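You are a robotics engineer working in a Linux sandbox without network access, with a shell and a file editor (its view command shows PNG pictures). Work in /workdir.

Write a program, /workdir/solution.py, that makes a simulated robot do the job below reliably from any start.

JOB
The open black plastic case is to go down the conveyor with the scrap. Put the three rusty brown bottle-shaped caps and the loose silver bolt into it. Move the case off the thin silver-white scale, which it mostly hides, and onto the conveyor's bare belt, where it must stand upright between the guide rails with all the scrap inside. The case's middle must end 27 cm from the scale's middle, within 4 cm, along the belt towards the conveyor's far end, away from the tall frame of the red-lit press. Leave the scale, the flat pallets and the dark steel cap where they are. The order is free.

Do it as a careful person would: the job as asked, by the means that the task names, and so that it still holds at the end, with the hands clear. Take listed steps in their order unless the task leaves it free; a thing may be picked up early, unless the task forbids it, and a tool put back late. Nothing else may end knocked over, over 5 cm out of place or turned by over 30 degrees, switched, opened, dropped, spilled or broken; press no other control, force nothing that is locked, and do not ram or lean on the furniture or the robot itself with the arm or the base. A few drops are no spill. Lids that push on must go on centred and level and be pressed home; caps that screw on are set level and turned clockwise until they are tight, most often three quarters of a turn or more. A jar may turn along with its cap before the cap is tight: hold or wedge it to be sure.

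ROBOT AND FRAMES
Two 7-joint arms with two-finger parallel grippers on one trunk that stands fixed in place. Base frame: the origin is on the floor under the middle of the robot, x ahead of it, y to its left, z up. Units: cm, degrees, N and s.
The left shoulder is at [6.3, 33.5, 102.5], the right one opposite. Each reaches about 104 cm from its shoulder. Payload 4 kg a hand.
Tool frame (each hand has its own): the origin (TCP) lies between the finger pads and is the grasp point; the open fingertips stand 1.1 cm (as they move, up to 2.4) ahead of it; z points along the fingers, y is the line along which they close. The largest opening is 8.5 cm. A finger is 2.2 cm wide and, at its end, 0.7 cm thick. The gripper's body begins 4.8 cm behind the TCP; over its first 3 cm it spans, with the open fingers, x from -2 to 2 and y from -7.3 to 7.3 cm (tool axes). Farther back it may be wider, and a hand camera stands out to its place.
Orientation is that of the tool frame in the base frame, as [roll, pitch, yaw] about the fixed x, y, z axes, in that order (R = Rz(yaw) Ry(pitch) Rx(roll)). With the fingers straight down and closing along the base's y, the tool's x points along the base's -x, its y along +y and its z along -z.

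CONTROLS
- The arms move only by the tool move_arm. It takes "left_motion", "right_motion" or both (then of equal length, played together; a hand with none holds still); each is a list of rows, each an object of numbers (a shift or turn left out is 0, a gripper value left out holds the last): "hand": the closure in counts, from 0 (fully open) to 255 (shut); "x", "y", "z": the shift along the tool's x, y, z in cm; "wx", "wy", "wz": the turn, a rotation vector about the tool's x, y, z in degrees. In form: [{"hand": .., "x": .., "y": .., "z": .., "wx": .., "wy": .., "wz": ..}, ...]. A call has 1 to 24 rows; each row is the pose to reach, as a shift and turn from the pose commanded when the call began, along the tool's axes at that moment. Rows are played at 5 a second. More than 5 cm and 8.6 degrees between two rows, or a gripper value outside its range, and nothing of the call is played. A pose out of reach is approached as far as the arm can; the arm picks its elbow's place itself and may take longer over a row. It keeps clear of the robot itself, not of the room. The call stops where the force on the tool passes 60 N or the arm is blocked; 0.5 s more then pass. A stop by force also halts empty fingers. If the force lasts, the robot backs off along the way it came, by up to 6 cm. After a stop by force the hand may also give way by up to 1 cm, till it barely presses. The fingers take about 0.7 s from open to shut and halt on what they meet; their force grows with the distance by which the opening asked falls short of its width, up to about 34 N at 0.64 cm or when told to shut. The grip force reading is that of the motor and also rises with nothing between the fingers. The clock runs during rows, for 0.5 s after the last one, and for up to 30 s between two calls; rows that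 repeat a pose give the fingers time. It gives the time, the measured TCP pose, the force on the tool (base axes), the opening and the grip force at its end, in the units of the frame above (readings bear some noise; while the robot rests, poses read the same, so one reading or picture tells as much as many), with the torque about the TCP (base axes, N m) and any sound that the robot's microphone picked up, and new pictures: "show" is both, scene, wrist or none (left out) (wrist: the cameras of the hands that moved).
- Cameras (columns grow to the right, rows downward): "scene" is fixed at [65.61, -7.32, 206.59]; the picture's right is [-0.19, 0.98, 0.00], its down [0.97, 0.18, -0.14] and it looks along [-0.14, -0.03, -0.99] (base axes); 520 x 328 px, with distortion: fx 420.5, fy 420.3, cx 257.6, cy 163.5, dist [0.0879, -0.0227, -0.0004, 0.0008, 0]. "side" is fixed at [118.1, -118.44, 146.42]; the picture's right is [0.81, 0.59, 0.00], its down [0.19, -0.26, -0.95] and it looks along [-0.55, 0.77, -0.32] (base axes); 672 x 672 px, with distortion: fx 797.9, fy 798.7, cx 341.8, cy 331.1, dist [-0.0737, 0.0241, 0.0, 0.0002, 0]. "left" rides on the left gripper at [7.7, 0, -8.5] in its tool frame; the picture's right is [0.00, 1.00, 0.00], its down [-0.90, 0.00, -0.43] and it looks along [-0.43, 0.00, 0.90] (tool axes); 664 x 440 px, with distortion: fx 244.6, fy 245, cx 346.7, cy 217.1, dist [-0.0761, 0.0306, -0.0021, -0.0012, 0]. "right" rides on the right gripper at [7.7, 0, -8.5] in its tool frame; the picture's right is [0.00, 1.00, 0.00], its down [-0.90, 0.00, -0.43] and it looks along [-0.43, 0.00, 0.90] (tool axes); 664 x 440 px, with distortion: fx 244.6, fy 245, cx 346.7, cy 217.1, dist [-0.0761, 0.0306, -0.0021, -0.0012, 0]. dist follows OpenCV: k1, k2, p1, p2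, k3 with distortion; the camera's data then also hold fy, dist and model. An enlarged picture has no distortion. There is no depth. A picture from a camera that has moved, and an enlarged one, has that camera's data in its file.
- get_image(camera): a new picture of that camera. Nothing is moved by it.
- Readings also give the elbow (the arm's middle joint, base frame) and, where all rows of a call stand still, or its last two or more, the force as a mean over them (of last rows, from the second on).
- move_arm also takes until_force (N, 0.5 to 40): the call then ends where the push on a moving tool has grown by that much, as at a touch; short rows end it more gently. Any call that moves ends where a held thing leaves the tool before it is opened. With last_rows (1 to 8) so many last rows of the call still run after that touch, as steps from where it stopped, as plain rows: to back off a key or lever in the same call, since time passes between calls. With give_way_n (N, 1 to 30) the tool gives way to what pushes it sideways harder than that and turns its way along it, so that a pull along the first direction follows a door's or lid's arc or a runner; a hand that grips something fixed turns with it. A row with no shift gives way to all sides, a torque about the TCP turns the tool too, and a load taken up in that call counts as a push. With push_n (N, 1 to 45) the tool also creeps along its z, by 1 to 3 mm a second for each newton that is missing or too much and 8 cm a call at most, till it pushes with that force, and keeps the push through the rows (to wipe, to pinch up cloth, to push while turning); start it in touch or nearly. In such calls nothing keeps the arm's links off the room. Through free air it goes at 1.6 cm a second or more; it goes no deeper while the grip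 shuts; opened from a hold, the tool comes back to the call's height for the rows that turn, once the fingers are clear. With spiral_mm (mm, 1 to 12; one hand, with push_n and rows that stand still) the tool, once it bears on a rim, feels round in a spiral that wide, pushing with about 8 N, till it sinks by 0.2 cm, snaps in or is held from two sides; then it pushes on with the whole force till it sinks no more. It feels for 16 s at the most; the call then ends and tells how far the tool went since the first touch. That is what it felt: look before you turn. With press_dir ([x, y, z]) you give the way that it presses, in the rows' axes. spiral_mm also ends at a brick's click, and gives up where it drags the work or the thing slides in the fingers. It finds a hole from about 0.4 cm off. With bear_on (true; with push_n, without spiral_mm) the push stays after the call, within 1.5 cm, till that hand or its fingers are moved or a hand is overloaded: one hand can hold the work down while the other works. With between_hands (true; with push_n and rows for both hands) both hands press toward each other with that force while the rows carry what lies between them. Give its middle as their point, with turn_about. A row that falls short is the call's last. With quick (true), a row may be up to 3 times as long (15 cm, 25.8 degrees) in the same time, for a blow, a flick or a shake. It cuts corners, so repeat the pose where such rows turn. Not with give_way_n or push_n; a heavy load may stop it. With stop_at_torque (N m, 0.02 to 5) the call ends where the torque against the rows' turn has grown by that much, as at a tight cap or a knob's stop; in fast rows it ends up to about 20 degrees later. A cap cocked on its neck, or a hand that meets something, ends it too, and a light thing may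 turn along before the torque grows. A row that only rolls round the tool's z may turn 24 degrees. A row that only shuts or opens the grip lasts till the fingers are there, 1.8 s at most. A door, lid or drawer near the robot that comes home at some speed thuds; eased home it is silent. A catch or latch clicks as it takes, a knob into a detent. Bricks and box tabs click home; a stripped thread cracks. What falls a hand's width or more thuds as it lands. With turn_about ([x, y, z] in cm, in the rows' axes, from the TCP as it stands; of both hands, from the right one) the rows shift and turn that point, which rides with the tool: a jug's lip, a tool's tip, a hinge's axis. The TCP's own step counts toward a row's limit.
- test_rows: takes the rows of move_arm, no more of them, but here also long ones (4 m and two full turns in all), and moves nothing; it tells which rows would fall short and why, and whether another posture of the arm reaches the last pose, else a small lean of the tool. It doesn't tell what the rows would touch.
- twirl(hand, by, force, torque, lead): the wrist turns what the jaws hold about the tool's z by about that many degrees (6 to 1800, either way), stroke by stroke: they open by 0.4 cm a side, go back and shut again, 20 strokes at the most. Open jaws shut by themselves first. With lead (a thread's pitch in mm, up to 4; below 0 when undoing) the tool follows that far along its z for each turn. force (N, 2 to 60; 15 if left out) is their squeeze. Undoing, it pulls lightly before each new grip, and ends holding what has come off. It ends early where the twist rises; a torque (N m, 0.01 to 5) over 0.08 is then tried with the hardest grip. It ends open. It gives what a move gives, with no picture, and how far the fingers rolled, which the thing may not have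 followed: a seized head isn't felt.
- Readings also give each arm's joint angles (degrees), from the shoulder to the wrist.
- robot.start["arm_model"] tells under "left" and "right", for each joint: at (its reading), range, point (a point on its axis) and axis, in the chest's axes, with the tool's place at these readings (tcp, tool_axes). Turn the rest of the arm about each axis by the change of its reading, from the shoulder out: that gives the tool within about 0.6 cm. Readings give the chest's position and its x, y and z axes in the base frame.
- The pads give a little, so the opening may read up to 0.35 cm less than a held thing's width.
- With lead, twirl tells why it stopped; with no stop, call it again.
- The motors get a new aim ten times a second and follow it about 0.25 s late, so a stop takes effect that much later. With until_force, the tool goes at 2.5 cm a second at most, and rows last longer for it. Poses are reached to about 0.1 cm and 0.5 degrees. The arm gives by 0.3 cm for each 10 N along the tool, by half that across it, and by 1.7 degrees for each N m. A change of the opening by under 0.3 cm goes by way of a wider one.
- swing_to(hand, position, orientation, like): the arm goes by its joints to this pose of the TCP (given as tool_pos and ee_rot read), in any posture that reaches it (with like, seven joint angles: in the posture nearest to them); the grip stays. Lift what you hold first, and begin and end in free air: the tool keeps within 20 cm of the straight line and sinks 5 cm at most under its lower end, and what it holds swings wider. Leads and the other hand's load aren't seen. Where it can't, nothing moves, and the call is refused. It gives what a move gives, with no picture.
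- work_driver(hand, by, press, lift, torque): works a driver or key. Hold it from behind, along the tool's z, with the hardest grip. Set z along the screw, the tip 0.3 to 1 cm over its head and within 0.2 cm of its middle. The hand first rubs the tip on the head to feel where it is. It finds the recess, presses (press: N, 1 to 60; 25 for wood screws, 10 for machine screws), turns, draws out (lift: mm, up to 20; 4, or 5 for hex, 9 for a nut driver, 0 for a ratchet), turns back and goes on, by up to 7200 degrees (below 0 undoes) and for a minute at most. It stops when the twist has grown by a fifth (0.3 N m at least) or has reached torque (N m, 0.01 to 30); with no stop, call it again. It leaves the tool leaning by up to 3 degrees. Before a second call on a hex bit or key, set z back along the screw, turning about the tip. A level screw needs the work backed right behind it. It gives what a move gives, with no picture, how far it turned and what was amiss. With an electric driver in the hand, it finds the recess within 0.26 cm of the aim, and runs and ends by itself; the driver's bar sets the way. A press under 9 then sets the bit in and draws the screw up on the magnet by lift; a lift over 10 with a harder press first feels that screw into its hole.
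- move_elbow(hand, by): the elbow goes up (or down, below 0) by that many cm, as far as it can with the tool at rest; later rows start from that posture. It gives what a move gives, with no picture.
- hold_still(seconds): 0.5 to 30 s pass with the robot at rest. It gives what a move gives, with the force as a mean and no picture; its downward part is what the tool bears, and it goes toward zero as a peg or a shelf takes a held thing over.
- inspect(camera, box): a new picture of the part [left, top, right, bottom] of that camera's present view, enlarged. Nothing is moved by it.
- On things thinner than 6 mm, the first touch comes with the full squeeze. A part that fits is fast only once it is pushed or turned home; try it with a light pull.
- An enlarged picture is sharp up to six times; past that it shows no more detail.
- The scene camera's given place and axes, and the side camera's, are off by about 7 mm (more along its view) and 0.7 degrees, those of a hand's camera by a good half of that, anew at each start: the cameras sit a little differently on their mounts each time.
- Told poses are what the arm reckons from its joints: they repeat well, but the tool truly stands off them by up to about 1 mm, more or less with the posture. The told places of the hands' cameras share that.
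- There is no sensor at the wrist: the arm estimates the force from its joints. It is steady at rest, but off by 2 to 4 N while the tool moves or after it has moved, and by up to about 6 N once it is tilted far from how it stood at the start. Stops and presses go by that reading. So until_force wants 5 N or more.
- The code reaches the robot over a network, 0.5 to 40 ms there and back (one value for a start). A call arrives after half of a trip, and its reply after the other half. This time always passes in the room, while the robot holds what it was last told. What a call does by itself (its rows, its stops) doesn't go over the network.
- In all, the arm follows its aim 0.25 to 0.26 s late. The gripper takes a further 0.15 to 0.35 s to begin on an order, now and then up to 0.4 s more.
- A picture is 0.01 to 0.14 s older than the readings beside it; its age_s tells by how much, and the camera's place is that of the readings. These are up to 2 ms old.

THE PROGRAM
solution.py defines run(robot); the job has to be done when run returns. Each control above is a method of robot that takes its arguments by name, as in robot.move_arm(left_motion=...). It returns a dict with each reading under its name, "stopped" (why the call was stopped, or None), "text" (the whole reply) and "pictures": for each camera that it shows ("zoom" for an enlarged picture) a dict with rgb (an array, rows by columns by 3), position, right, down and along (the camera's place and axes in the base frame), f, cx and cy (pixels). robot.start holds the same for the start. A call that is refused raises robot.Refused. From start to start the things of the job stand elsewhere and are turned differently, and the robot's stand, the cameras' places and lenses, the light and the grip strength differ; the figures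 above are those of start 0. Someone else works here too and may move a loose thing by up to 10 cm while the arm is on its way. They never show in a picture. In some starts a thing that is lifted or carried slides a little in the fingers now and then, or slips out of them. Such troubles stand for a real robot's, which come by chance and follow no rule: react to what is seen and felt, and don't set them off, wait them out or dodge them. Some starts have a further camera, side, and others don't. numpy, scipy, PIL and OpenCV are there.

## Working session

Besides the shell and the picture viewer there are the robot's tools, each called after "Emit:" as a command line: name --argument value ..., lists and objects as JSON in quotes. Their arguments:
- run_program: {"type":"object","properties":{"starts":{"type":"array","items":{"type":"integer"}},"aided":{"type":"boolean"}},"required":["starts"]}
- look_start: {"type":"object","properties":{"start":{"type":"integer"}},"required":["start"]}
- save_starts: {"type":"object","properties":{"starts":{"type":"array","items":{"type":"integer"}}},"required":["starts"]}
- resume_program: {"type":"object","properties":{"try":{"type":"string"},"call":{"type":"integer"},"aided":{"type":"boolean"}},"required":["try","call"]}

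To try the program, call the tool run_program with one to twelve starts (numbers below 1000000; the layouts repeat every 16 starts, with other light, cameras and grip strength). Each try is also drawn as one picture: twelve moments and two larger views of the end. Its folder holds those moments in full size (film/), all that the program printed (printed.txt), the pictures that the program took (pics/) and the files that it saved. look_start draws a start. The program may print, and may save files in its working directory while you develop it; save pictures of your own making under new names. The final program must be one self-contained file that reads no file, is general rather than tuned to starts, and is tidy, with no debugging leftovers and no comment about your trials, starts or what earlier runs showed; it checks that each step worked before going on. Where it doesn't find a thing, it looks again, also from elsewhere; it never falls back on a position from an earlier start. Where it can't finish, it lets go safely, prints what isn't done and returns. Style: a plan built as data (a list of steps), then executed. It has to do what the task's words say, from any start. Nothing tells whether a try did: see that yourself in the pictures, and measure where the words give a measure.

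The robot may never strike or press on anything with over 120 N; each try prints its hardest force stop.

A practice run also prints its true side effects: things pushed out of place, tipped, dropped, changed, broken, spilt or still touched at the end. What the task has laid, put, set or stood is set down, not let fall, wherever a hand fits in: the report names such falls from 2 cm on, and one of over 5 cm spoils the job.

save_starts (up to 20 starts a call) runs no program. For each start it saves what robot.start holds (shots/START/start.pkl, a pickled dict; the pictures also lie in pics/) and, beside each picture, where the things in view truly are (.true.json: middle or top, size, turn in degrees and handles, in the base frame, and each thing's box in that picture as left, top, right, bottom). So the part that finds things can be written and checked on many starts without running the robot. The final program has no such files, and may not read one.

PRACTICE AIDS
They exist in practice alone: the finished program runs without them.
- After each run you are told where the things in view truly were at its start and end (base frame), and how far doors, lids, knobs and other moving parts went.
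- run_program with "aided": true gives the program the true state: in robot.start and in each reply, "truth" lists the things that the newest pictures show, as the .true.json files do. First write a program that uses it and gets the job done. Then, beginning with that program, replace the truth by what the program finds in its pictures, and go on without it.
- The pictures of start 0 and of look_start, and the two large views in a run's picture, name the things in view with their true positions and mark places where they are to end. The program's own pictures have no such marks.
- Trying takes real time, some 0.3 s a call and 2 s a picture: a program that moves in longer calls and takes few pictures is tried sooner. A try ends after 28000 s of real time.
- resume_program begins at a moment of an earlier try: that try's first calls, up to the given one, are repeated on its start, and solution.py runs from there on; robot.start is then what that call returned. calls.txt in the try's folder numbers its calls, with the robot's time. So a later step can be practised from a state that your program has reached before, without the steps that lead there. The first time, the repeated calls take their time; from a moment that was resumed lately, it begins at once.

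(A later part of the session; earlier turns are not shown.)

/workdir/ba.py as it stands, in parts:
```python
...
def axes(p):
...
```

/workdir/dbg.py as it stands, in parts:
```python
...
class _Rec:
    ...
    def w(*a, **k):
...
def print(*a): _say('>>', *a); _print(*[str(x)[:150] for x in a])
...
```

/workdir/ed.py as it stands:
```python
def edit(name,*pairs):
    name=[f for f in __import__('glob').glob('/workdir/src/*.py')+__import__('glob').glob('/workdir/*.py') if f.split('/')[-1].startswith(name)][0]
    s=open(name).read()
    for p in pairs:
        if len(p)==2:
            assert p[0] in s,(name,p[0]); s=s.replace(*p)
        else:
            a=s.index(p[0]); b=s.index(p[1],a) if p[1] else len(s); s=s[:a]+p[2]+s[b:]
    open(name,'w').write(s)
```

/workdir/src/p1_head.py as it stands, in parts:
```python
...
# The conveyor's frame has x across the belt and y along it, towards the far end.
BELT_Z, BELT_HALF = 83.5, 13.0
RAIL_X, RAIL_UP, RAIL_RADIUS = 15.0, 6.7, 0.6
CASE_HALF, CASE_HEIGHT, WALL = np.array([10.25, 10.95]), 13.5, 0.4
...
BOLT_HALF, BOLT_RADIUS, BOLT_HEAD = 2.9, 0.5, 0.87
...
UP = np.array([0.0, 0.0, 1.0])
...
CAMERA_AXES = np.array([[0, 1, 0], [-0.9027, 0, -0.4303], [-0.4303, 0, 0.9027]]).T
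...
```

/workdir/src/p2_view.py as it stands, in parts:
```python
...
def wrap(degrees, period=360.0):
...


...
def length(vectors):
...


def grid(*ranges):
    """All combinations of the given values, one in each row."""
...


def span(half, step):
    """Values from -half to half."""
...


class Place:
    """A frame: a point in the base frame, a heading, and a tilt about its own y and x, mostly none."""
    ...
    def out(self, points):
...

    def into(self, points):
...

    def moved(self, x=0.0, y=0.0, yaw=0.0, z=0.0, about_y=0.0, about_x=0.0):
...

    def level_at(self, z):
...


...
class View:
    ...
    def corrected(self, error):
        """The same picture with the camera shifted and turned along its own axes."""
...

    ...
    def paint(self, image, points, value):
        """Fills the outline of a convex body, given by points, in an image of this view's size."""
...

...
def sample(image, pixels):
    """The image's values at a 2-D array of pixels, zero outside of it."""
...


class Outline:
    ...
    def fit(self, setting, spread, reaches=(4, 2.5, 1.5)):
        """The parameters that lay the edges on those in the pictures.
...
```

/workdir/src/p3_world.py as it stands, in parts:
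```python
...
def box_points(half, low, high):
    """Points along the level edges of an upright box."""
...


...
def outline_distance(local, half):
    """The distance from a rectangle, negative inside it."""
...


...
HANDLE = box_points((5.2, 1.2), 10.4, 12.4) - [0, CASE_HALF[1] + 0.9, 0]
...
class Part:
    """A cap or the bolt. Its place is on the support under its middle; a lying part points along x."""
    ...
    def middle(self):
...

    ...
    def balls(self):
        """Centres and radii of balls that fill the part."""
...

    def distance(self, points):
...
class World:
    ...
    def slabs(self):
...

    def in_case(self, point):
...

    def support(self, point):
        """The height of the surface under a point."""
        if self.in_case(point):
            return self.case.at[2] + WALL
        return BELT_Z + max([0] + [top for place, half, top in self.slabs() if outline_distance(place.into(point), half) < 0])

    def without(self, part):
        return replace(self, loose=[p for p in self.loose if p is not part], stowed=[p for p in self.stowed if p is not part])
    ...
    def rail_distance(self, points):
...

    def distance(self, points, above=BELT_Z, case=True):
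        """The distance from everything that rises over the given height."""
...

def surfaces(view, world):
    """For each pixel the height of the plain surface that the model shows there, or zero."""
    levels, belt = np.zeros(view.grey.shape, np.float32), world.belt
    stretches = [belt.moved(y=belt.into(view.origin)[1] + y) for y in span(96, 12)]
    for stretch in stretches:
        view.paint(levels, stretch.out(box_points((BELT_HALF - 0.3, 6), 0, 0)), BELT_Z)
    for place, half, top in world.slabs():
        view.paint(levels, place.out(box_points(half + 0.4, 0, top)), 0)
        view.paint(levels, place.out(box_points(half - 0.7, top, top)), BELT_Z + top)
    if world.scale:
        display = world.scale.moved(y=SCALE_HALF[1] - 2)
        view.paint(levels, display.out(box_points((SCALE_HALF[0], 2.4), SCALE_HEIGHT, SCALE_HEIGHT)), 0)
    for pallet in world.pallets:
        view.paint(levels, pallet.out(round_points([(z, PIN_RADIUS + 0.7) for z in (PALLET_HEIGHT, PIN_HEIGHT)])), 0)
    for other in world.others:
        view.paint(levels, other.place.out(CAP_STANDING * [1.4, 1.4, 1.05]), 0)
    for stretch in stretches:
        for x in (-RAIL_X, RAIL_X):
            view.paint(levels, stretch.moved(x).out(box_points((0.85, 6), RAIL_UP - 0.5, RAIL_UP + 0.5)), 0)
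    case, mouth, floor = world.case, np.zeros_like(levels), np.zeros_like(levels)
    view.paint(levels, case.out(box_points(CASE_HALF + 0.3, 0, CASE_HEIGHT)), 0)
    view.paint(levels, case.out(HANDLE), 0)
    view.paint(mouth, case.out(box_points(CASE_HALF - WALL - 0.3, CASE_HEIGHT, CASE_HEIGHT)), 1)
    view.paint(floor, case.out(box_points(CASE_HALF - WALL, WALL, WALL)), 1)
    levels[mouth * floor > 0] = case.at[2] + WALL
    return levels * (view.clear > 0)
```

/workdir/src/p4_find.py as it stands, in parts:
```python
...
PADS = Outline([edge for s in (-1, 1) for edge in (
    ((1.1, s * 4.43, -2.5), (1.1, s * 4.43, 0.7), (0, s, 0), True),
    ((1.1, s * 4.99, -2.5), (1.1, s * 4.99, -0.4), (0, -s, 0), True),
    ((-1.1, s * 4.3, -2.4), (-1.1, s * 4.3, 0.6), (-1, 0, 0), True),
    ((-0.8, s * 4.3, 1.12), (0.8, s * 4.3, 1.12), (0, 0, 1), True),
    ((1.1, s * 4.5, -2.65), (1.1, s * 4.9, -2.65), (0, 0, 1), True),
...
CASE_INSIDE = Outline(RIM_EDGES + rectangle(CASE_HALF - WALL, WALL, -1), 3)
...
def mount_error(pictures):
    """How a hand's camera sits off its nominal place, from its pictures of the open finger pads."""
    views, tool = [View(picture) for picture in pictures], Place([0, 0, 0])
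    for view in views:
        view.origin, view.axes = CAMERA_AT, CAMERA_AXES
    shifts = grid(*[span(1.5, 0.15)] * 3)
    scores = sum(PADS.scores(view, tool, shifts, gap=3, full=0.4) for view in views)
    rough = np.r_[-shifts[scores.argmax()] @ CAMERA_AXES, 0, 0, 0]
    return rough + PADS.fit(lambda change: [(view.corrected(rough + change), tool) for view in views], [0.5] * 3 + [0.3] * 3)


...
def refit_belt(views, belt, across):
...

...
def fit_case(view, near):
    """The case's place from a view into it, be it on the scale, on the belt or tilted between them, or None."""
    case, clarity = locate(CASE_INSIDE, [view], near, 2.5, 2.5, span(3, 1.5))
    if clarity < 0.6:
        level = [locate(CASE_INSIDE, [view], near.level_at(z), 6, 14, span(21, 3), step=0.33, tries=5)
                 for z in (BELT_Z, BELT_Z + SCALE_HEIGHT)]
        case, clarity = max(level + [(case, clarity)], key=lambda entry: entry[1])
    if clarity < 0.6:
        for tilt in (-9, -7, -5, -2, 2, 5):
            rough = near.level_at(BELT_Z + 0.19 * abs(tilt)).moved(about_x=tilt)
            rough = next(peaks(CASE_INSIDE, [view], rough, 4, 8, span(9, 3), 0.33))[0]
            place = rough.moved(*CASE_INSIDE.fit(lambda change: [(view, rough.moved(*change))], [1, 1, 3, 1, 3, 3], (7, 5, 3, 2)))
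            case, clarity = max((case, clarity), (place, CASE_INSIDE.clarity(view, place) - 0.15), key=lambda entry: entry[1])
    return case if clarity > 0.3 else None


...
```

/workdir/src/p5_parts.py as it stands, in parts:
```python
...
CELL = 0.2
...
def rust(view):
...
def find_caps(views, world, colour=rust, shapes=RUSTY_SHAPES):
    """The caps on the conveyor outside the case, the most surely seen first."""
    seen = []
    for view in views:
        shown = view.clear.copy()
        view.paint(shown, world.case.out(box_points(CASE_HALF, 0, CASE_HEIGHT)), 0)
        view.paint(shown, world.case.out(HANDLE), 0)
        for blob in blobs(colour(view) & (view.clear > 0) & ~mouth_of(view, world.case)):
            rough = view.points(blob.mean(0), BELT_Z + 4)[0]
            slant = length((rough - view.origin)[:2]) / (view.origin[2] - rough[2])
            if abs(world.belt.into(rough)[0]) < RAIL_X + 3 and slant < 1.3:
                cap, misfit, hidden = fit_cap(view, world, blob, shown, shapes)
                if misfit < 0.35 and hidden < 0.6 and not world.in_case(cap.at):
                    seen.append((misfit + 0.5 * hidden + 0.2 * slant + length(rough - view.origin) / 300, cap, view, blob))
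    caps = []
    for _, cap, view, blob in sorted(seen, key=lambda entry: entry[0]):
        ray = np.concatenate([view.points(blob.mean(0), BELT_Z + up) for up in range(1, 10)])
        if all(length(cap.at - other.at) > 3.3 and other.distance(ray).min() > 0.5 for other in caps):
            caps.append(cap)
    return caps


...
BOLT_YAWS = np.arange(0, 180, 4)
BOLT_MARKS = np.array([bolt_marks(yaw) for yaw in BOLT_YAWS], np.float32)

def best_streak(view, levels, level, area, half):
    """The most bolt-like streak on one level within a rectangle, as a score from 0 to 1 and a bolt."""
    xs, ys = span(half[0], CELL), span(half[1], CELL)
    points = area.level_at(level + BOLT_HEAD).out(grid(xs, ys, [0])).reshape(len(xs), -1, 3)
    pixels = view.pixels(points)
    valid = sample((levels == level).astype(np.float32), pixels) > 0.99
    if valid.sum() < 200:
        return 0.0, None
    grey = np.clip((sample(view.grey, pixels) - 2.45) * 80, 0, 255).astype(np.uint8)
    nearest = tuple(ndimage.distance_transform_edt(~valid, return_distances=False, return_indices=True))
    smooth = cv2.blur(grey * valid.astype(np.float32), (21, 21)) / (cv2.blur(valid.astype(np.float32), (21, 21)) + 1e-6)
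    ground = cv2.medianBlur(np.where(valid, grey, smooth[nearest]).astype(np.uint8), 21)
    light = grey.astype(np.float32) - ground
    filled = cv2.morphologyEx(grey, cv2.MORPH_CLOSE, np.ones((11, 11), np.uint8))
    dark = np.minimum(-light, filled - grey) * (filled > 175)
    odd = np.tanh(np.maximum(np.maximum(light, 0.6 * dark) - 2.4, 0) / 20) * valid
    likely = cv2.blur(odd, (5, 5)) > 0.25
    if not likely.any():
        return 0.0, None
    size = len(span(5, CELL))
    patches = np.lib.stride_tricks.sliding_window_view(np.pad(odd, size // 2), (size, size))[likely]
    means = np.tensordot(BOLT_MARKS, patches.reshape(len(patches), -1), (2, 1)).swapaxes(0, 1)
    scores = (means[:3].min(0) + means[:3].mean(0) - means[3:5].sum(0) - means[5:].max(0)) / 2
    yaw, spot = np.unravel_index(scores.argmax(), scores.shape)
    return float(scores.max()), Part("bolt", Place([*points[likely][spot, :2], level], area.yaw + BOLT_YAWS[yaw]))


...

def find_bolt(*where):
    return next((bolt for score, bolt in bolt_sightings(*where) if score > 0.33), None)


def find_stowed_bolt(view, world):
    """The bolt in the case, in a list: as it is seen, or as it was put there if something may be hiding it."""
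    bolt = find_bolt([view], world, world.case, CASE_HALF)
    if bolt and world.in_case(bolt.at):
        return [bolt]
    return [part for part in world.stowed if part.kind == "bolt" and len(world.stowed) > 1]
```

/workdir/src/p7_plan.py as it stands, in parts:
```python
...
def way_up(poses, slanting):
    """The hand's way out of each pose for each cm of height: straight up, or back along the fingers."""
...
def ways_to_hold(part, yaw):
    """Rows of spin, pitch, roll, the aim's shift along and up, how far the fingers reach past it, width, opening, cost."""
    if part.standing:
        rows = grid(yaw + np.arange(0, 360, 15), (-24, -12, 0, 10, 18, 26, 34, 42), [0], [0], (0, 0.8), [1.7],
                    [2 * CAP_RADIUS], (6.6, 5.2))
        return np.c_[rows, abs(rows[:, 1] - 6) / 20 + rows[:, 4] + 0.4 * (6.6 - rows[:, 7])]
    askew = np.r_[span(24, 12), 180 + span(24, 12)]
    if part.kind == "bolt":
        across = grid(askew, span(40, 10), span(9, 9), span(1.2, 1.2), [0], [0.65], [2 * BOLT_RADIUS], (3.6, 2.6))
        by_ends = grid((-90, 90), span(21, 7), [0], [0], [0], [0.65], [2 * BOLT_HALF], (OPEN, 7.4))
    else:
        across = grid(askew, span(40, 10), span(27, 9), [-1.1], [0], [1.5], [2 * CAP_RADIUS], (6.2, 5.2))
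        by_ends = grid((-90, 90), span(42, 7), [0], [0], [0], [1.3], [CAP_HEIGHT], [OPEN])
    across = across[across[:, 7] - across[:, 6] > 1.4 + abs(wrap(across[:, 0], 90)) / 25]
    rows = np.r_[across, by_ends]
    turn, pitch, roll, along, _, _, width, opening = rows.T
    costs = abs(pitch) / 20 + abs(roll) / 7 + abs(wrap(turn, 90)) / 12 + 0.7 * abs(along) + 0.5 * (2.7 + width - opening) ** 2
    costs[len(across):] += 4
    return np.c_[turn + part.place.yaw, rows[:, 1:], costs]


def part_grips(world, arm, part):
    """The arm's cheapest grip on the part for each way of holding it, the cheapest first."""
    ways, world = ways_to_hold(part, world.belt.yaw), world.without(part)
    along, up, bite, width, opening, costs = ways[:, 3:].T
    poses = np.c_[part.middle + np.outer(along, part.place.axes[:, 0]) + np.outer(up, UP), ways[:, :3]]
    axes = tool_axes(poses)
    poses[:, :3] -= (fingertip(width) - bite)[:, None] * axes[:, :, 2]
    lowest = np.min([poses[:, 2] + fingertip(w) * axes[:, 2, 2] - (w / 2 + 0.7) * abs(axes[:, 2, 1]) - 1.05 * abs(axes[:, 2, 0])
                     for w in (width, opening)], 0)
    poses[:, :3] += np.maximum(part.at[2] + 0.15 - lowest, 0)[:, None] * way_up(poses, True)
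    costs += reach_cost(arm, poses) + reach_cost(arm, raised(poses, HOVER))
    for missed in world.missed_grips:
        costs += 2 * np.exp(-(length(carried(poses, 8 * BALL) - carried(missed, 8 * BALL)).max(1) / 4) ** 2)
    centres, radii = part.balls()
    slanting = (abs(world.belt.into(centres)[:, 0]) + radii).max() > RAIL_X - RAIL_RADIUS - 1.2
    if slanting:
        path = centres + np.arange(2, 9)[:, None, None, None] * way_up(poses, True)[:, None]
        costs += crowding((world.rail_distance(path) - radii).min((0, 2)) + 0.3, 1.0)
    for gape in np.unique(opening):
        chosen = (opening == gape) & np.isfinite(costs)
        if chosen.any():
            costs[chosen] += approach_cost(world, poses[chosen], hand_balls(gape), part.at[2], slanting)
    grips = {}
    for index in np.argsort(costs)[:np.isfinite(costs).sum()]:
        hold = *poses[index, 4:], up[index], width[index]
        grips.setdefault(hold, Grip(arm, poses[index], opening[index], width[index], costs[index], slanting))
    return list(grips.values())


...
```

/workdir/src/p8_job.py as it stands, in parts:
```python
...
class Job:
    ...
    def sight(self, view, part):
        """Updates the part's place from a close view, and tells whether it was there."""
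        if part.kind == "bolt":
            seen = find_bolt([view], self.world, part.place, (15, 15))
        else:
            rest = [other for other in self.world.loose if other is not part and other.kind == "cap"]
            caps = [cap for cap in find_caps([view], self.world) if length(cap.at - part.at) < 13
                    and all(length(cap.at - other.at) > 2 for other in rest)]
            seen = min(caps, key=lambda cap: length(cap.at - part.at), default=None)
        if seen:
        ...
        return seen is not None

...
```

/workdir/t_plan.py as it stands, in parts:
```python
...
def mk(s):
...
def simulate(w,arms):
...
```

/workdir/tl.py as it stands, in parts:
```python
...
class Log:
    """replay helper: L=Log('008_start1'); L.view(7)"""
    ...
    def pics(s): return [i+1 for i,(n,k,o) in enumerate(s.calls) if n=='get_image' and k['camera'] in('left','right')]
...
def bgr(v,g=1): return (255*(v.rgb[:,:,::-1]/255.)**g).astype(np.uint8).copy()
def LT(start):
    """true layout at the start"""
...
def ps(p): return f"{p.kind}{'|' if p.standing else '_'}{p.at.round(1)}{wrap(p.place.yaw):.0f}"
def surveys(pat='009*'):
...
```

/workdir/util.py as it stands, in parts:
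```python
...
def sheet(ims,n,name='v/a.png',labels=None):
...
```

View /workdir/v/a.png

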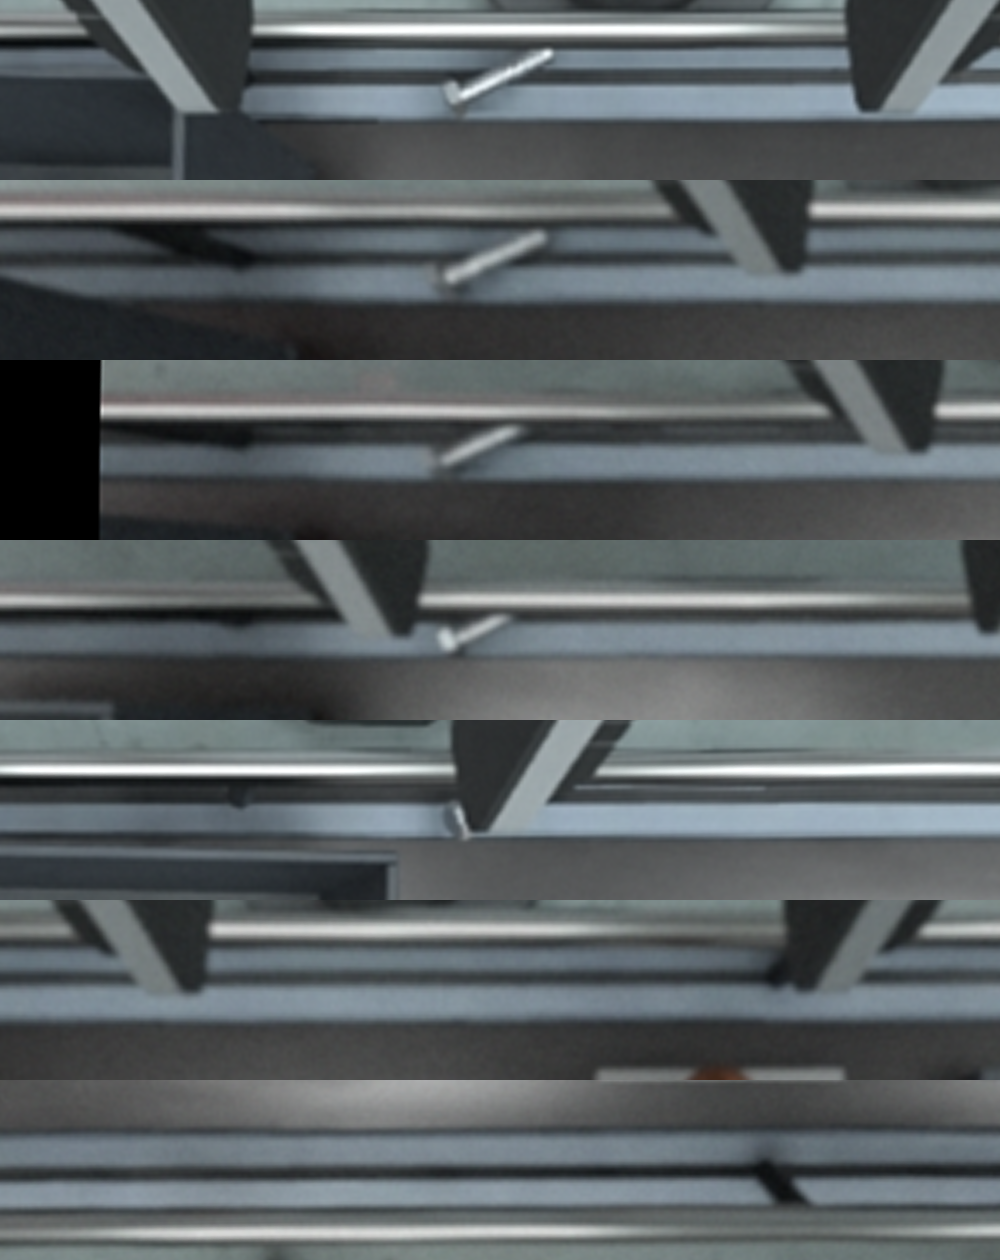

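```bash
cd /workdir && cat > x.py <<'E'
from ed import edit
edit('p1',("BELT_Z, BELT_HALF = 83.5, 13.0\n","BELT_Z, BELT_HALF, FRAME_Z, FRAME_HALF = 83.5, 13.0, 83.75, 17.0\n"))
edit('p3',("""            return self.case.at[2] + WALL
        return BELT_Z + max([0] + [top for place, half, top in self.slabs() if outline_distance(place.into(point), half) < 0])
""","""            return self.case.at[2] + WALL
        tops = [BELT_Z + top for place, half, top in self.slabs() if outline_distance(place.into(point), half) < 0]
        return max(tops, default=BELT_Z if abs(self.belt.into(point)[0]) < BELT_HALF else FRAME_Z)
"""),
('def surfaces(view, world):','    for place, half, top in world.slabs():\n        view.paint(levels, place.out(box_points(half + 0.4',
'''def paint_strip(view, image, middle, half, thickness, value):
    """Paints a long bar that runs along the belt."""
    for y in middle.into(view.origin)[1] + span(96, 12):
        view.paint(image, middle.moved(y=y).out(box_points((half, 6), -thickness / 2, thickness / 2)), value)


def unhidden(view, world):
    """For each pixel, whether it looks past the hand, the rails and the case."""
    shown = view.clear.copy()
    for x in (-RAIL_X, RAIL_X):
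        paint_strip(view, shown, world.belt.moved(x, z=RAIL_UP), 0.85, 1.0, 0)
    view.paint(shown, world.case.out(box_points(CASE_HALF + 0.2, 0, CASE_HEIGHT)), 0)
    view.paint(shown, world.case.out(HANDLE), 0)
    return shown


def surfaces(view, world):
    """For each pixel the height of the flat surface that the model shows there, or zero."""
    levels = np.zeros_like(view.clear)
    paint_strip(view, levels, world.belt.level_at(FRAME_Z + BOLT_HEAD), FRAME_HALF, 0, FRAME_Z)
    paint_strip(view, levels, world.belt, BELT_HALF - 0.3, 0, BELT_Z)
'''),
("""    for stretch in stretches:
        for x in (-RAIL_X""","    view.paint(mouth,","""    levels *= unhidden(view, world)
    case, mouth, floor = world.case, np.zeros_like(levels), np.zeros_like(levels)
"""))
edit('p5',("""        shown = view.clear.copy()
        view.paint(shown, world.case.out(box_points(CASE_HALF, 0, CASE_HEIGHT)), 0)
        view.paint(shown, world.case.out(HANDLE), 0)
""","""        shown = unhidden(view, world)
"""),
("def best_streak(","def find_bolt(",'''def odd_on_plain(grey, valid):
    """How far each cell stands out from an even surface: by being brighter or, on a bright one, darker."""
    if valid.sum() < 200:
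        return np.zeros_like(grey)
    grey, share = np.clip(grey, 0, 255).astype(np.uint8), valid.astype(np.float32)
    nearest = tuple(ndimage.distance_transform_edt(~valid, return_distances=False, return_indices=True))
    smooth = cv2.blur(grey * share, (21, 21)) / (cv2.blur(share, (21, 21)) + 1e-6)
    ground = cv2.medianBlur(np.where(valid, grey, smooth[nearest]).astype(np.uint8), 21)
    light = grey.astype(np.float32) - ground
    filled = cv2.morphologyEx(grey, cv2.MORPH_CLOSE, np.ones((11, 11), np.uint8))
    dark = np.minimum(-light, filled - grey) * (filled > 175)
    return np.maximum(light, 0.6 * dark) * valid


def odd_on_stripes(red, valid):
    """How much brighter each cell is than the stripe of the conveyor's frame that its row follows."""
    ground = np.zeros_like(red)
    for row in np.flatnonzero(valid.any(1)):
        cells = np.flatnonzero(valid[row])
        ground[row] = np.interp(np.arange(red.shape[1]), cells, ndimage.median_filter(red[row, cells], 71))
    return (red - cv2.dilate(ground, np.ones((3, 1), np.uint8))) * valid


def best_streak(view, levels, level, area, half):
    """The most bolt-like streak on one level within a rectangle, as a score from 0 to 1 and a bolt."""
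    xs, ys = span(half[0], CELL), span(half[1], CELL)
    points = area.level_at(level + BOLT_HEAD).out(grid(xs, ys, [0])).reshape(len(xs), -1, 3)
    pixels = view.pixels(points)
    plain = sample((levels == level).astype(np.float32), pixels) > 0.99
    frame = (sample((abs(levels - BELT_Z) < 1).astype(np.float32), pixels) > 0.99) & ~plain & (level == BELT_Z)
    grey, red = ((sample(image, pixels) - 2.45) * 80 for image in (view.grey, view.tone[..., 0]))
    odd = np.tanh(np.maximum(odd_on_plain(grey, plain) + odd_on_stripes(red, frame) - 2.4, 0) / 20)
    likely = cv2.blur(odd, (5, 5)) > 0.25
    if not likely.any():
        return 0.0, None
    size = len(span(5, CELL))
    patches = np.lib.stride_tricks.sliding_window_view(np.pad(odd, size // 2), (size, size))[likely]
    means = np.tensordot(BOLT_MARKS, patches.reshape(len(patches), -1), (2, 1)).swapaxes(0, 1)
    scores = (means[:3].min(0) + means[:3].mean(0) - means[3:5].sum(0) - means[5:].max(0)) / 2
    yaw, spot = np.unravel_index(scores.argmax(), scores.shape)
    at = [*points[likely][spot, :2], FRAME_Z if frame[likely][spot] else level]
    return float(scores.max()), Part("bolt", Place(at, area.yaw + BOLT_YAWS[yaw]))


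def bolt_sightings(views, world, near=None, half=(FRAME_HALF, 28)):
    """Bolt-like streaks within a rectangle around a point (or else under each camera), the best first."""
    seen, belt = [], world.belt
    for view in views:
        levels = surfaces(view, world)
        levels[cv2.dilate(rust(view).astype(np.uint8), np.ones((5, 5), np.uint8)) > 0] = 0
        area = belt.moved(y=belt.into(view.origin)[1]) if near is None else Place(near, belt.yaw)
        seen += [best_streak(view, levels, level, area, half) for level in set(np.unique(levels)) - {0, FRAME_Z}]
    return sorted((entry for entry in seen if entry[1]), key=lambda entry: -entry[0])


'''),("world, world.case, CASE_HALF)","world, world.case.at, CASE_HALF + 1)"))
edit('p8',('''        """Updates the part's place from a close view, and tells whether it was there."""
''','''        """Updates the part's place from a close view that shows it whole, and tells whether it is still there."""
        rays = np.linspace(part.balls()[0], view.origin, 100)
        if (self.world.rail_distance(rays).min(0) < 0.3).mean() > 0.3:
            return True
'''),("self.world, part.place, (15, 15))","self.world, part.at, (15, 15))"))
edit('p4',('''    rough = np.r_[-shifts[scores.argmax()] @ CAMERA_AXES, 0, 0, 0]
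    return rough + PADS.fit(lambda change: [(view.corrected(rough + change), tool) for view in views], [0.5] * 3 + [0.3] * 3)
''','''    errors = []
    for _ in range(3):
        rough = np.r_[-shifts[scores.argmax()] @ CAMERA_AXES, 0, 0, 0]
        scores[length(shifts - shifts[scores.argmax()]) < 0.28] = -np.inf
        errors.append(rough + PADS.fit(lambda change: [(view.corrected(rough + change), tool) for view in views],
                                       [0.5, 0.5, 0.5, 0.3, 0.3, 0.3]))
    return max(errors, key=lambda error: sum(PADS.clarity(view.corrected(error), tool) for view in views))
'''),
('''            case, clarity = max((case, clarity), (place, CASE_INSIDE.clarity(view, place) - 0.15), key=lambda entry: entry[1])
''','''            if length(place.tilt) > 1.5 and CASE_INSIDE.clarity(view, place) - 0.15 > clarity:
                case, clarity = place, CASE_INSIDE.clarity(view, place) - 0.15
'''))
edit('p7',("span(40, 10), span(9, 9), span(1.2, 1.2)","span(50, 10), span(9, 9), span(1.2, 1.2)"),("grid((-90, 90), span(21, 7),","grid((-90, 90), span(49, 7),"),
('''    poses[:, :3] += np.maximum(part.at[2] + 0.15 - lowest, 0)[:, None] * way_up(poses, True)
''','''    between = UP - axes[:, 2:, 1] * axes[:, :, 1]
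    poses[:, :3] += np.maximum(part.at[2] + 0.15 - lowest, 0)[:, None] * between / between[:, 2:]
'''))
E
python3 x.py; cat > t_bolt.py <<'E'
from tl import *
from multiprocessing import Pool
def one(a):
    s,name=a; L=Log(name); w=LT(s); b=[p for p in w.loose if p.kind=='bolt'][0]
    V=[L.view(n) for n in L.pics()[2:6]]; w.belt=refit_belt(V,w.belt,1)[0]
    S=bolt_sightings(V,w)
    return s,round(max([k for k,p in S if length(p.at-b.at)<1],default=0),2),max([(round(k,2),w.belt.into(p.at).round(0).tolist()) for k,p in S if length(p.at-b.at)>4],default=0)
if __name__=='__main__':
    for r in Pool(4).map(one,[(s,L.name) for s,L in surveys('01[1-3]*')]): print(r,end=' ')
    L=Log('013_start101'); w=LT(101); V=[L.view(n) for n in (31,34,38,40,43)]; w.belt=refit_belt(V,w.belt,1)[0]
    for v in V: print([(round(k,2),ps(p)) for k,p in bolt_sightings([v],w)])
E
nproc; time python3 t_bolt.py; cat t_plan.py
```

```text
2
(0, 0.81, (0.17, [-5.0, -33.0, 0.0])) (3, 0.7, (0.26, [11.0, 60.0, 0.0])) (4, 0.69, (0.19, [9.0, -36.0, 0.0])) (5, 0.93, (0.16, [-3.0, 44.0, 2.0])) (6, 0.78, (0.15, [9.0, -36.0, 0.0])) (7, 0.55, (0.18, [9.0, -43.0, 0.0])) (8, 0.83, (0.18, [9.0, -33.0, 0.0])) (9, 0.9, (0.15, [6.0, -70.0, 0.0])) (10, 0.88, (0.37, [-3.0, -40.0, 0.0])) (11, 0.64, (0.21, [-6.0, 52.0, 2.0])) (12, 0.64, (0.11, [9.0, -34.0, 0.0])) (13, 0.62, (0.15, [9.0, -45.0, 0.0])) (14, 0.71, (0.48, [4.0, -42.0, 0.0])) (15, 0.66, (0.15, [6.0, -71.0, 0.0])) (19, 0.8, (0.16, [6.0, -59.0, 0.0])) (3, 0.69, (0.28, [11.0, 59.0, 0.0])) (100, 0.67, (0.21, [9.0, -36.0, 0.0])) (101, 0.94, (0.12, [9.0, -45.0, 0.0])) (102, 0.82, (0.15, [9.0, -36.0, 0.0])) (103, 0.61, (0.17, [9.0, -44.0, 0.0])) (104, 0.72, (0.15, [9.0, -33.0, 0.0])) (105, 0.82, (0.15, [9.0, -40.0, 0.0])) (109, 0.59, (0.14, [6.0, -74.0, 0.0]))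 (111, 0.69, (0.14, [-3.0, 49.0, 2.0])) (96, 0.67, (0.18, [-5.0, -33.0, 0.0])) (97, 0.92, (0.28, [-6.0, -35.0, 0.0])) (98, 0.89, (0.16, [9.0, -34.0, 0.0])) (99, 0.68, (0.17, [10.0, 29.0, 0.0])) [(0.39, 'bolt_[ 50.3 -12.5  83.8]113')]
[(0.11, 'bolt_[60.8 44.  85.5]81'), (0.1, 'bolt_[74.3 39.9 83.5]61')]
[(0.22, 'bolt_[74.  18.4 83.5]89')]
[(0.17, 'bolt_[ 51.4 -14.4  83.8]109'), (0.08, 'bolt_[63.7 24.9 85.5]117')]
[(0.05, 'bolt_[ 74.1 -55.1  83.5]9')]
from tl import *
class R: pass
def mk(s):
    d,T=load(s); r=R(); r.start=d; arms=[Arm(r,'left'),Arm(r,'right')]
    B,C=truth(T); B=B.moved(.15,0,1.25); S=C.moved(y=2).level_at(83.5)
    w=World(B,C,S,[S.moved(-1.1,58.9,1.25),S.moved(.8,-34.2,1.25),S.moved(-1.5,77.6,1.25)])
    for t in T:
        if t['name'] in('rusty cap','bolt'): w.loose.append(Part(t['name'].split()[-1],Place([*t['centre'][:2],t['foot_top_z'][0]],t['yaw']),t['name']!='bolt'))
    return w,arms
def simulate(w,arms):
    out=[];ok=True
    for rnd in range(4):
        t=time.time(); plan=make_plan(w,arms)
        if not plan: break
        out.append(f'[{time.time()-t:.0f}s]')
        for st in plan:
            if st.action=='move case':
                g=best_case_grip(w,arms,st.spot)
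                if not g: out.append('CASE FAIL'); break
                out.append(f"CASE@{w.scale.into(st.spot.at)[1]:.0f} {g.arm.side[0]}{w.case.into(g.pose[:3])[:2].round()} p{g.pose[4]:.0f}"); w=w.with_case_at(st.spot)
            else:
                sp=case_spots(w,st.spot) if st.action=='stow' else belt_spots(w,st.spot.at,2)
                g=best_transfer(w,arms,st.part,sp)
                if not g: out.append(f'FAIL {st.part.kind}{st.part.at}'); break
                c,pose,there=best_release(w,st.part,g,sp); w=w.without(st.part); st.part.place=there.place
                (w.stowed if st.action=='stow' else w.loose).append(st.part)
                out.append(f"{'SHIFT ' if st.action=='shift' else ''}{st.part.kind}{'(ends)' if g.width>5 else ''} {g.arm.side[0]} p{g.pose[4]:.0f}{f'r{g.pose[5]:.0f}' if g.pose[5] else ''} {g.cost-c:.1f}+{c:.1f};")
    return (not w.loose and case_arrived(w)),' '.join(out)
if __name__=='__main__':
    for s in range(16): print(s,*simulate(*mk(s)),flush=True)
real	0m26.639s
user	0m44.937s
sys	0m4.974s
```

```bash
cd /workdir && cat > x.py <<'E'
from tl import *
ims=[]
for s,name in((10,'012_start10'),(14,'012_start14'),(97,'013_start97'),(3,'012_start3')):
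    L=Log(name); w=LT(s); b=[p for p in w.loose if p.kind=='bolt'][0]
    V=[L.view(n) for n in L.pics()[2:6]]; w.belt=refit_belt(V,w.belt,1)[0]
    k,p,v=max(((k,p,v) for v in V for k,p in bolt_sightings([v],w) if length(p.at-b.at)>4),key=lambda e:e[0])
    print(s,k,ps(p),w.scale.into(p.at)); im=bgr(v,.7); lv=surfaces(v,w); im[cv2.morphologyEx((lv>0).astype(np.uint8),cv2.MORPH_GRADIENT,np.ones((2,2),np.uint8))>0]=(0,255,0)
    c=np.round(v.pixels(p.middle)).astype(int); cv2.circle(im,tuple(c),25,(0,0,255),1); im=np.pad(im,((80,80),(110,110),(0,0)))
    ims.append(cv2.resize(im[c[1]:c[1]+160,c[0]:c[0]+220],None,fx=2.5,fy=2.5))
sheet(ims,2)
E
python3 x.py
```

```text
10 0.3723681569099426 bolt_[ 62.5 -39.8  83.5]173 [ -2.96 -16.21   0.  ]
14 0.48413264751434326 bolt_[ 69.7 -42.1  83.5]13 [  4.22 -15.58   0.  ]
97 0.2803989052772522 bolt_[ 60.3 -34.7  83.5]77 [ -5.17 -17.34   0.  ]
3 0.2760849595069885 bolt_[75.4 59.7 83.5]89 [ 9.9  73.18  0.  ]
```

View /workdir/v/a.png

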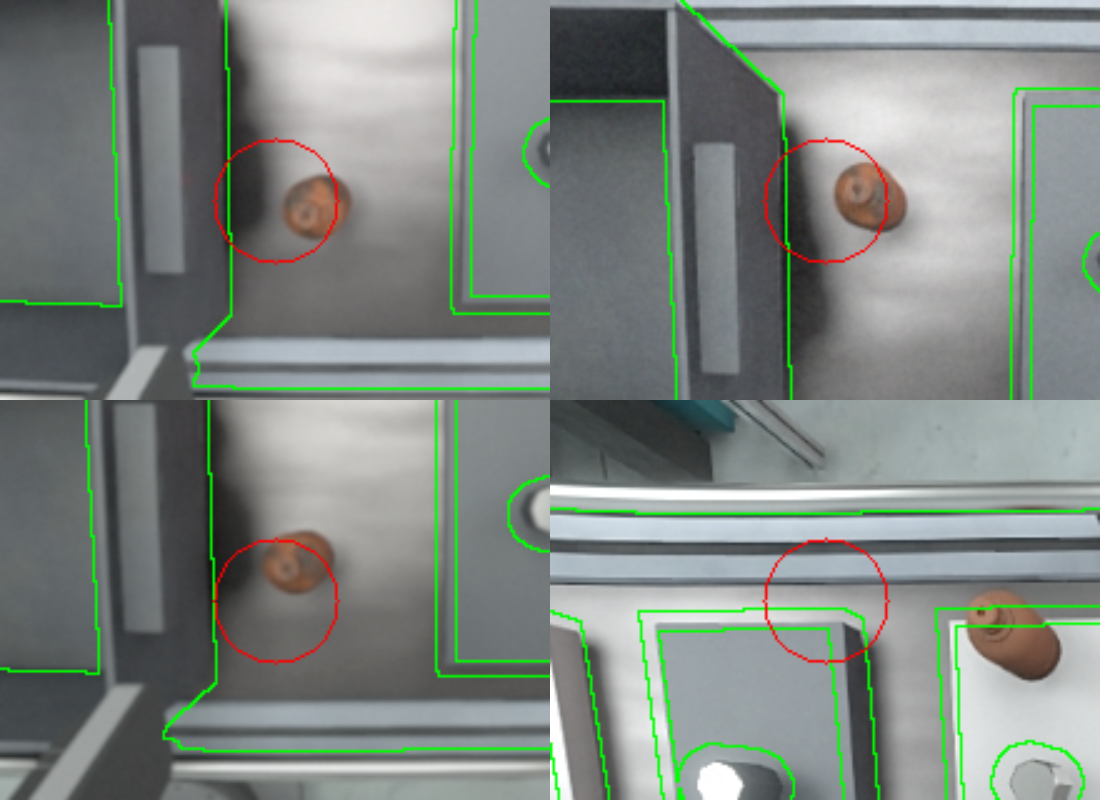

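```bash
cd /workdir && cat > x.py <<'E'
from ed import edit
edit('p5',("""    filled = cv2.morphologyEx(grey, cv2.MORPH_CLOSE, np.ones((11, 11), np.uint8))
    dark = np.minimum(-light, filled - grey) * (filled > 175)
    return np.maximum(light, 0.6 * dark) * valid
""","""    shaved, filled = (cv2.morphologyEx(grey, how, np.ones((11, 11), np.uint8)) for how in (cv2.MORPH_OPEN, cv2.MORPH_CLOSE))
    dark = np.minimum(-light, filled - grey) * (filled > 175)
    return np.maximum(np.minimum(light, grey - shaved), 0.6 * dark) * valid
"""),("odd_on_plain(grey, plain) + odd_on_stripes(red, frame)","odd_on_plain(grey, plain) + 1.5 * odd_on_stripes(red, frame)"))
E
python3 x.py; time python3 t_bolt.py; cat > x.py <<'E'
import tl
from tl import *
L=Log('013_start101'); w=LT(101); V=[L.view(n) for n in (31,34,38,40)]; w.belt=refit_belt(V,w.belt,1)[0]
ims=[]
f=tl.odd_on_stripes
def g(red,valid):
    o=f(red,valid)
    if valid.any(): ims.append(cv2.resize(np.hstack([np.clip(red,0,255)*(.5+.5*valid),np.clip(o*6,0,255)])[:50].astype(np.uint8),None,fx=4,fy=4,interpolation=0))
    return o
tl.odd_on_stripes=g
for v in V: print([(round(k,2),ps(p)) for k,p in bolt_sightings([v],w,np.array([53,-12.5,83.5]),(7,15))])
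cv2.imwrite('v/a.png',np.vstack(ims))
E
python3 x.py
```

```text
(0, 0.81, (0.08, [-5.0, -34.0, 0.0])) (3, 0.7, (0.25, [12.0, 26.0, 0.0])) (4, 0.69, (0.11, [-9.0, 55.0, 2.0])) (5, 0.93, (0.15, [-3.0, 44.0, 2.0])) (6, 0.78, (0.13, [-3.0, 54.0, 2.0])) (7, 0.54, (0.11, [-3.0, 47.0, 2.0])) (8, 0.83, (0.11, [9.0, -33.0, 0.0])) (9, 0.9, (0.16, [6.0, -70.0, 0.0])) (10, 0.88, (0.18, [-3.0, -40.0, 0.0])) (11, 0.64, (0.12, [-1.0, 53.0, 2.0])) (12, 0.64, (0.09, [-0.0, 57.0, 2.0])) (13, 0.62, (0.14, [-3.0, 46.0, 2.0])) (14, 0.7, (0.42, [4.0, -42.0, 0.0])) (15, 0.66, (0.16, [6.0, -71.0, 0.0])) (19, 0.8, (0.17, [10.0, 29.0, 0.0])) (3, 0.68, (0.24, [12.0, 25.0, 0.0])) (100, 0.67, (0.13, [-3.0, 55.0, 2.0])) (101, 0.94, (0.13, [3.0, -76.0, 0.0])) (102, 0.82, (0.09, [9.0, -35.0, 0.0])) (103, 0.61, (0.12, [-3.0, 47.0, 2.0])) (104, 0.72, (0.13, [8.0, -42.0, 0.0])) (105, 0.82, (0.12, [9.0, -39.0, 0.0])) (109, 0.59, (0.14, [6.0, -74.0, 0.0])) (111, 0.69, (0.14, [-3.0, 49.0, 2.0])) (96, 0.67, (0.17, [3.0, -62.0, 0.0])) (97, 0.92, (0.19, [-6.0, -35.0, 0.0])) (98, 0.89, 0) (99, 0.68, (0.19, [10.0, 28.0, 0.0])) [(0.46, 'bolt_[ 50.5 -12.5  83.8]113')]
[(0.11, 'bolt_[60.8 44.  85.5]81'), (0.1, 'bolt_[74.3 39.9 83.5]61')]
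[(0.22, 'bolt_[74.  18.6 83.5]89')]
[(0.22, 'bolt_[ 51.4 -14.4  83.8]105'), (0.08, 'bolt_[63.7 24.9 85.5]117')]
[(0.11, 'bolt_[ 51.7 -20.6  83.8]89')]
[(0.5, 'bolt_[ 50.4 -12.4  83.8]113')]
[(0.54, 'bolt_[ 50.4 -13.   83.8]113')]
[(0.28, 'bolt_[ 50.8 -13.4  83.8]117')]
[(0.24, 'bolt_[ 51.4 -14.3  83.8]105')]
real	0m27.200s
user	0m46.686s
sys	0m4.093s
```

View /workdir/v/a.png

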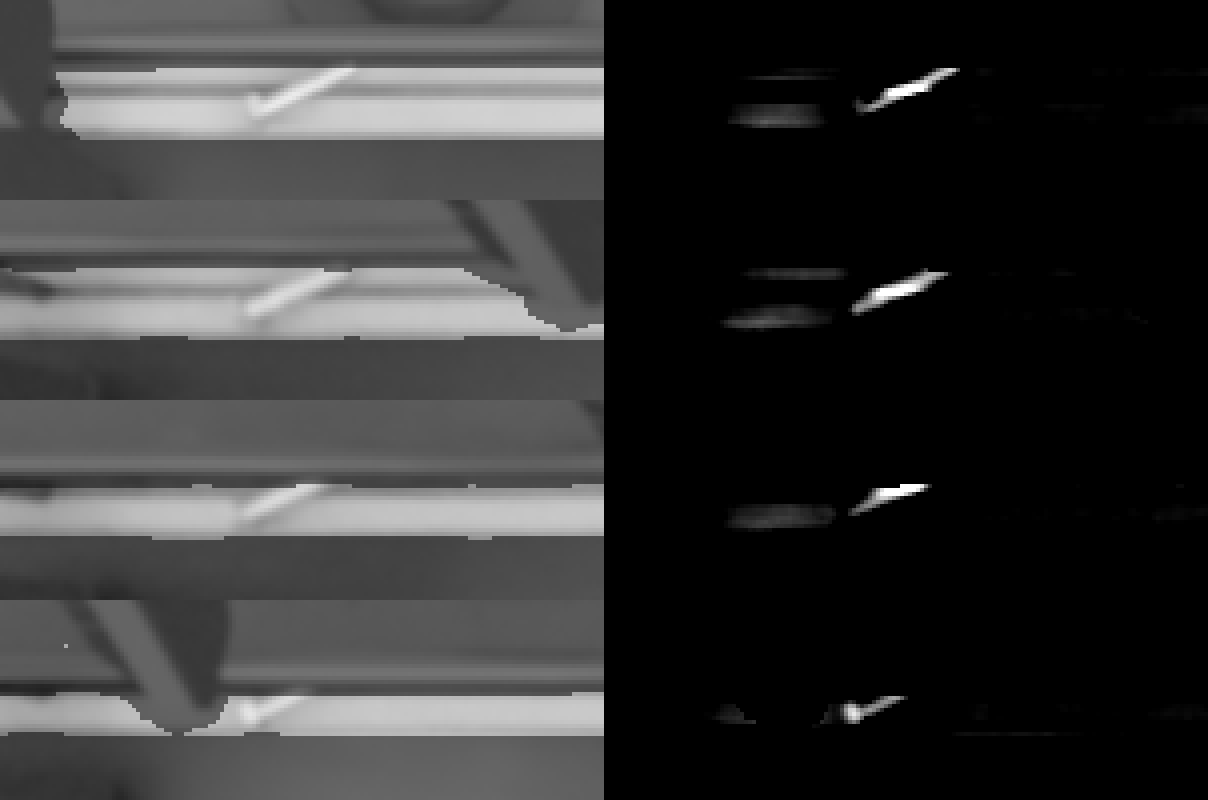

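```bash
cd /workdir && cat > x.py <<'E'
from ed import edit
edit('p5',("""    ground = cv2.medianBlur(np.where(valid, grey, smooth[nearest])""","\n\ndef odd_on_stripes","""    patched, square = np.where(valid, grey, smooth[nearest]).astype(np.uint8), np.ones((11, 11), np.uint8)
    ground = cv2.medianBlur(patched, 21).astype(np.float32)
    shaved = cv2.morphologyEx(np.where(valid, patched, ground), cv2.MORPH_OPEN, square)
    filled = cv2.morphologyEx(grey, cv2.MORPH_CLOSE, square)
    light, dark = grey - np.maximum(ground, shaved), (np.minimum(ground, filled) - grey) * (filled > 175)
    return np.maximum(light, 0.6 * dark) * valid
"""),
('''def find_bolt(*where):
    return next((bolt for score, bolt in bolt_sightings(*where) if score > 0.33), None)
''','''def find_bolt(views, world, *where):
    """The bolt, or None. Where a close look has found none before, it takes a plainer sighting."""
    for score, bolt in bolt_sightings(views, world, *where):
        if score > (0.55 if any(length(bolt.at - spot) < 2 for spot in world.empty_spots) else 0.33):
            return bolt
    return None
'''))
edit('p3',("    missed_grips: list = field(default_factory=list)\n","    missed_grips: list = field(default_factory=list)\n    empty_spots: list = field(default_factory=list)\n"))
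edit('p8',("""                if not self.sight(arm.view(), part):
""","""                if not self.sight(arm.view(), part):
                    self.world.empty_spots.append(part.at)
"""))
E
python3 x.py; python3 t_bolt.py; cat > t_mc.py <<'E'
from t_plan import *
from multiprocessing import Pool
def one(a):
    kind,lo,hi,i=a; r=np.random.default_rng(i); s=i%16; w,arms=mk(s)
    old=[p for p in w.loose if p.kind==kind]; old=old[r.integers(len(old))]; w.loose=[]
    while 1:
        y0=w.belt.into(old.at)[1]; y1=w.belt.into(w.case.at)[1]
        at=w.belt.out([r.choice([-1,1])*r.uniform(lo,hi),y0+r.uniform(0,1)*(y1-y0)+r.normal()*6,0]); at[2]=w.support(at)
        p=Part(kind,Place(at,r.uniform(0,360))); c,rad=p.balls()
        if not w.in_case(at) and (w.distance(c,at[2])-rad).min()>0.05: break
    w.loose=[p]; d=f"{s} {w.scale.into(at)[:2].round(1)} {wrap(p.place.yaw-w.belt.yaw,180):.0f}"
    return d,*simulate(w,arms)
if __name__=='__main__':
    R=Pool(2).map(one,[(sys.argv[1],float(sys.argv[2]),float(sys.argv[3]),i) for i in range(int(sys.argv[4]))])
    print(sys.argv[1:],sum(r[1] for r in R),len(R))
    for r in R:
        if not r[1] or len(sys.argv)>5: print(*r)
E
time python3 t_mc.py bolt 12.5 15.5 24 v
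```

```text
(0, 0.81, (0.03, [2.0, -67.0, 2.0])) (3, 0.7, (0.26, [11.0, 60.0, 0.0])) (4, 0.69, (0.11, [-9.0, 55.0, 2.0])) (5, 0.93, (0.16, [-3.0, 44.0, 2.0])) (6, 0.78, (0.13, [-3.0, 54.0, 2.0])) (7, 0.54, (0.11, [-3.0, 47.0, 2.0])) (8, 0.83, (0.11, [9.0, -33.0, 0.0])) (9, 0.9, (0.16, [6.0, -70.0, 0.0])) (10, 0.88, (0.14, [6.0, -69.0, 0.0])) (11, 0.64, (0.21, [-6.0, 52.0, 2.0])) (12, 0.64, (0.1, [-0.0, 57.0, 2.0])) (13, 0.62, (0.14, [-3.0, 46.0, 2.0])) (14, 0.7, (0.22, [3.0, -42.0, 0.0])) (15, 0.66, (0.16, [6.0, -71.0, 0.0])) (19, 0.8, (0.17, [10.0, 29.0, 0.0])) (3, 0.68, (0.27, [11.0, 59.0, 0.0])) (100, 0.67, (0.15, [-3.0, 55.0, 2.0])) (101, 0.94, (0.13, [3.0, -76.0, 0.0])) (102, 0.82, (0.09, [9.0, -35.0, 0.0])) (103, 0.61, (0.12, [-3.0, 47.0, 2.0])) (104, 0.72, (0.13, [8.0, -42.0, 0.0])) (105, 0.82, (0.12, [9.0, -39.0, 0.0])) (109, 0.59, (0.14, [6.0, -74.0, 0.0])) (111, 0.69, (0.14, [-3.0, 49.0, 2.0])) (96, 0.67, (0.17, [3.0, -62.0, 0.0])) (97, 0.92, (0.18, [-6.0, -35.0, 0.0])) (98, 0.89, 0) (99, 0.68, (0.19, [10.0, 28.0, 0.0])) [(0.46, 'bolt_[ 50.5 -12.5  83.8]113')]
[(0.11, 'bolt_[60.8 44.  85.5]81'), (0.1, 'bolt_[74.3 39.9 83.5]61')]
[(0.22, 'bolt_[74.  18.6 83.5]89')]
[(0.22, 'bolt_[ 51.4 -14.4  83.8]105'), (0.08, 'bolt_[63.7 24.9 85.5]117')]
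[(0.11, 'bolt_[ 51.7 -20.6  83.8]89')]
['bolt', '12.5', '15.5', '24', 'v'] 20 24
0 [ 9.4 47.8] -68 True [5s] bolt(ends) l p42 9.8+2.4; CASE@27 r[-10.   0.] p10
1 [-15.7  11.5] -69 True [7s] bolt(ends) l p49 13.6+7.5; CASE@27 r[-10.   0.] p-0
2 [13.5 -7.8] 35 True [0s] CASE@27 r[-10.   0.] p-0 bolt r p30 3.8+0.0;
3 [13.1 -2.4] 33 True [0s] CASE@27 r[-10.   0.] p-10 bolt r p30 3.7+0.2;
4 [14.  3.] 37 True [0s] CASE@27 r[-10.   0.] p-0 bolt r p30 4.9+0.0;
5 [14.8 13.5] 18 True [6s] CASE@36 r[-10.   0.] p-0 bolt l p50r-9 4.9+4.2; CASE@27 l[-10.  -0.] p-0
6 [-13.9  15.6] 62 True [3s] bolt l p50r9 14.0+6.2; CASE@27 r[-10.   0.] p-10
7 [15.3  3.5] -73 False [2s] CASE@27 r[-10.   0.] p-0
8 [15.2  9.3] 87 True [3s] CASE@36 l[10.  0.] p-0 bolt(ends) l p42 11.5+3.5; CASE@27 l[10. -0.] p-0
9 [-13.5  11.1] 77 True [5s] CASE@36 r[-10.   0.] p10 bolt(ends) r p-35 7.5+2.0; CASE@27 l[-10.   0.] p-0
10 [12.7 14.1] -28 True [0s] bolt r p30 2.4+1.5; CASE@27 r[-10.   0.] p-0
11 [-16.4   8.1] 52 False [2s] CASE@27 r[-10.   0.] p-0
12 [11.8 27.3] -55 False 
13 [15.2  4. ] 27 True [5s] CASE@27 r[-10.   0.] p-0 bolt r p40r9 8.6+0.1;
14 [-13.2 -13.5] 50 True [3s] CASE@27 r[-10.   0.] p-0 bolt r p-30r9 7.1+0.8;
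15 [14.6 23.5] 25 True [1s] bolt r p40 5.1+1.6; CASE@27 r[-10.   0.] p-0
0 [ 9.8 50.7] 42 True [5s] bolt l p40r-9 7.9+2.3; CASE@27 r[-10.   0.] p10
1 [12.9  1.9] 76 True [2s] CASE@27 r[-10.   0.] p-0 bolt(ends) r p35 6.0+0.0;
2 [14.1 24.9] -12 True [0s] bolt r p40 2.9+1.5; CASE@27 r[-10.   0.] p-0
3 [15.   4.5] -69 False [2s] CASE@27 r[-10.   0.] p-10
4 [13.3 27.9] -34 True [0s] bolt r p40 4.2+1.4; CASE@27 r[-10.   0.] p-0
5 [-14.4  15.4] 46 True [5s] bolt r p-30r9 10.2+1.2; CASE@27 r[-10.   0.] p-0
6 [12.6 21.6] -16 True [0s] bolt r p40 2.4+1.6; CASE@27 r[-10.   0.] p-10
7 [-14.8  24.7] 54 True [8s] SHIFT bolt l p-40 12.0+0.2; bolt r p0 0.0+1.7; CASE@27 r[-10.   0.] p-0
real	0m45.840s
user	1m17.386s
sys	0m0.667s
```

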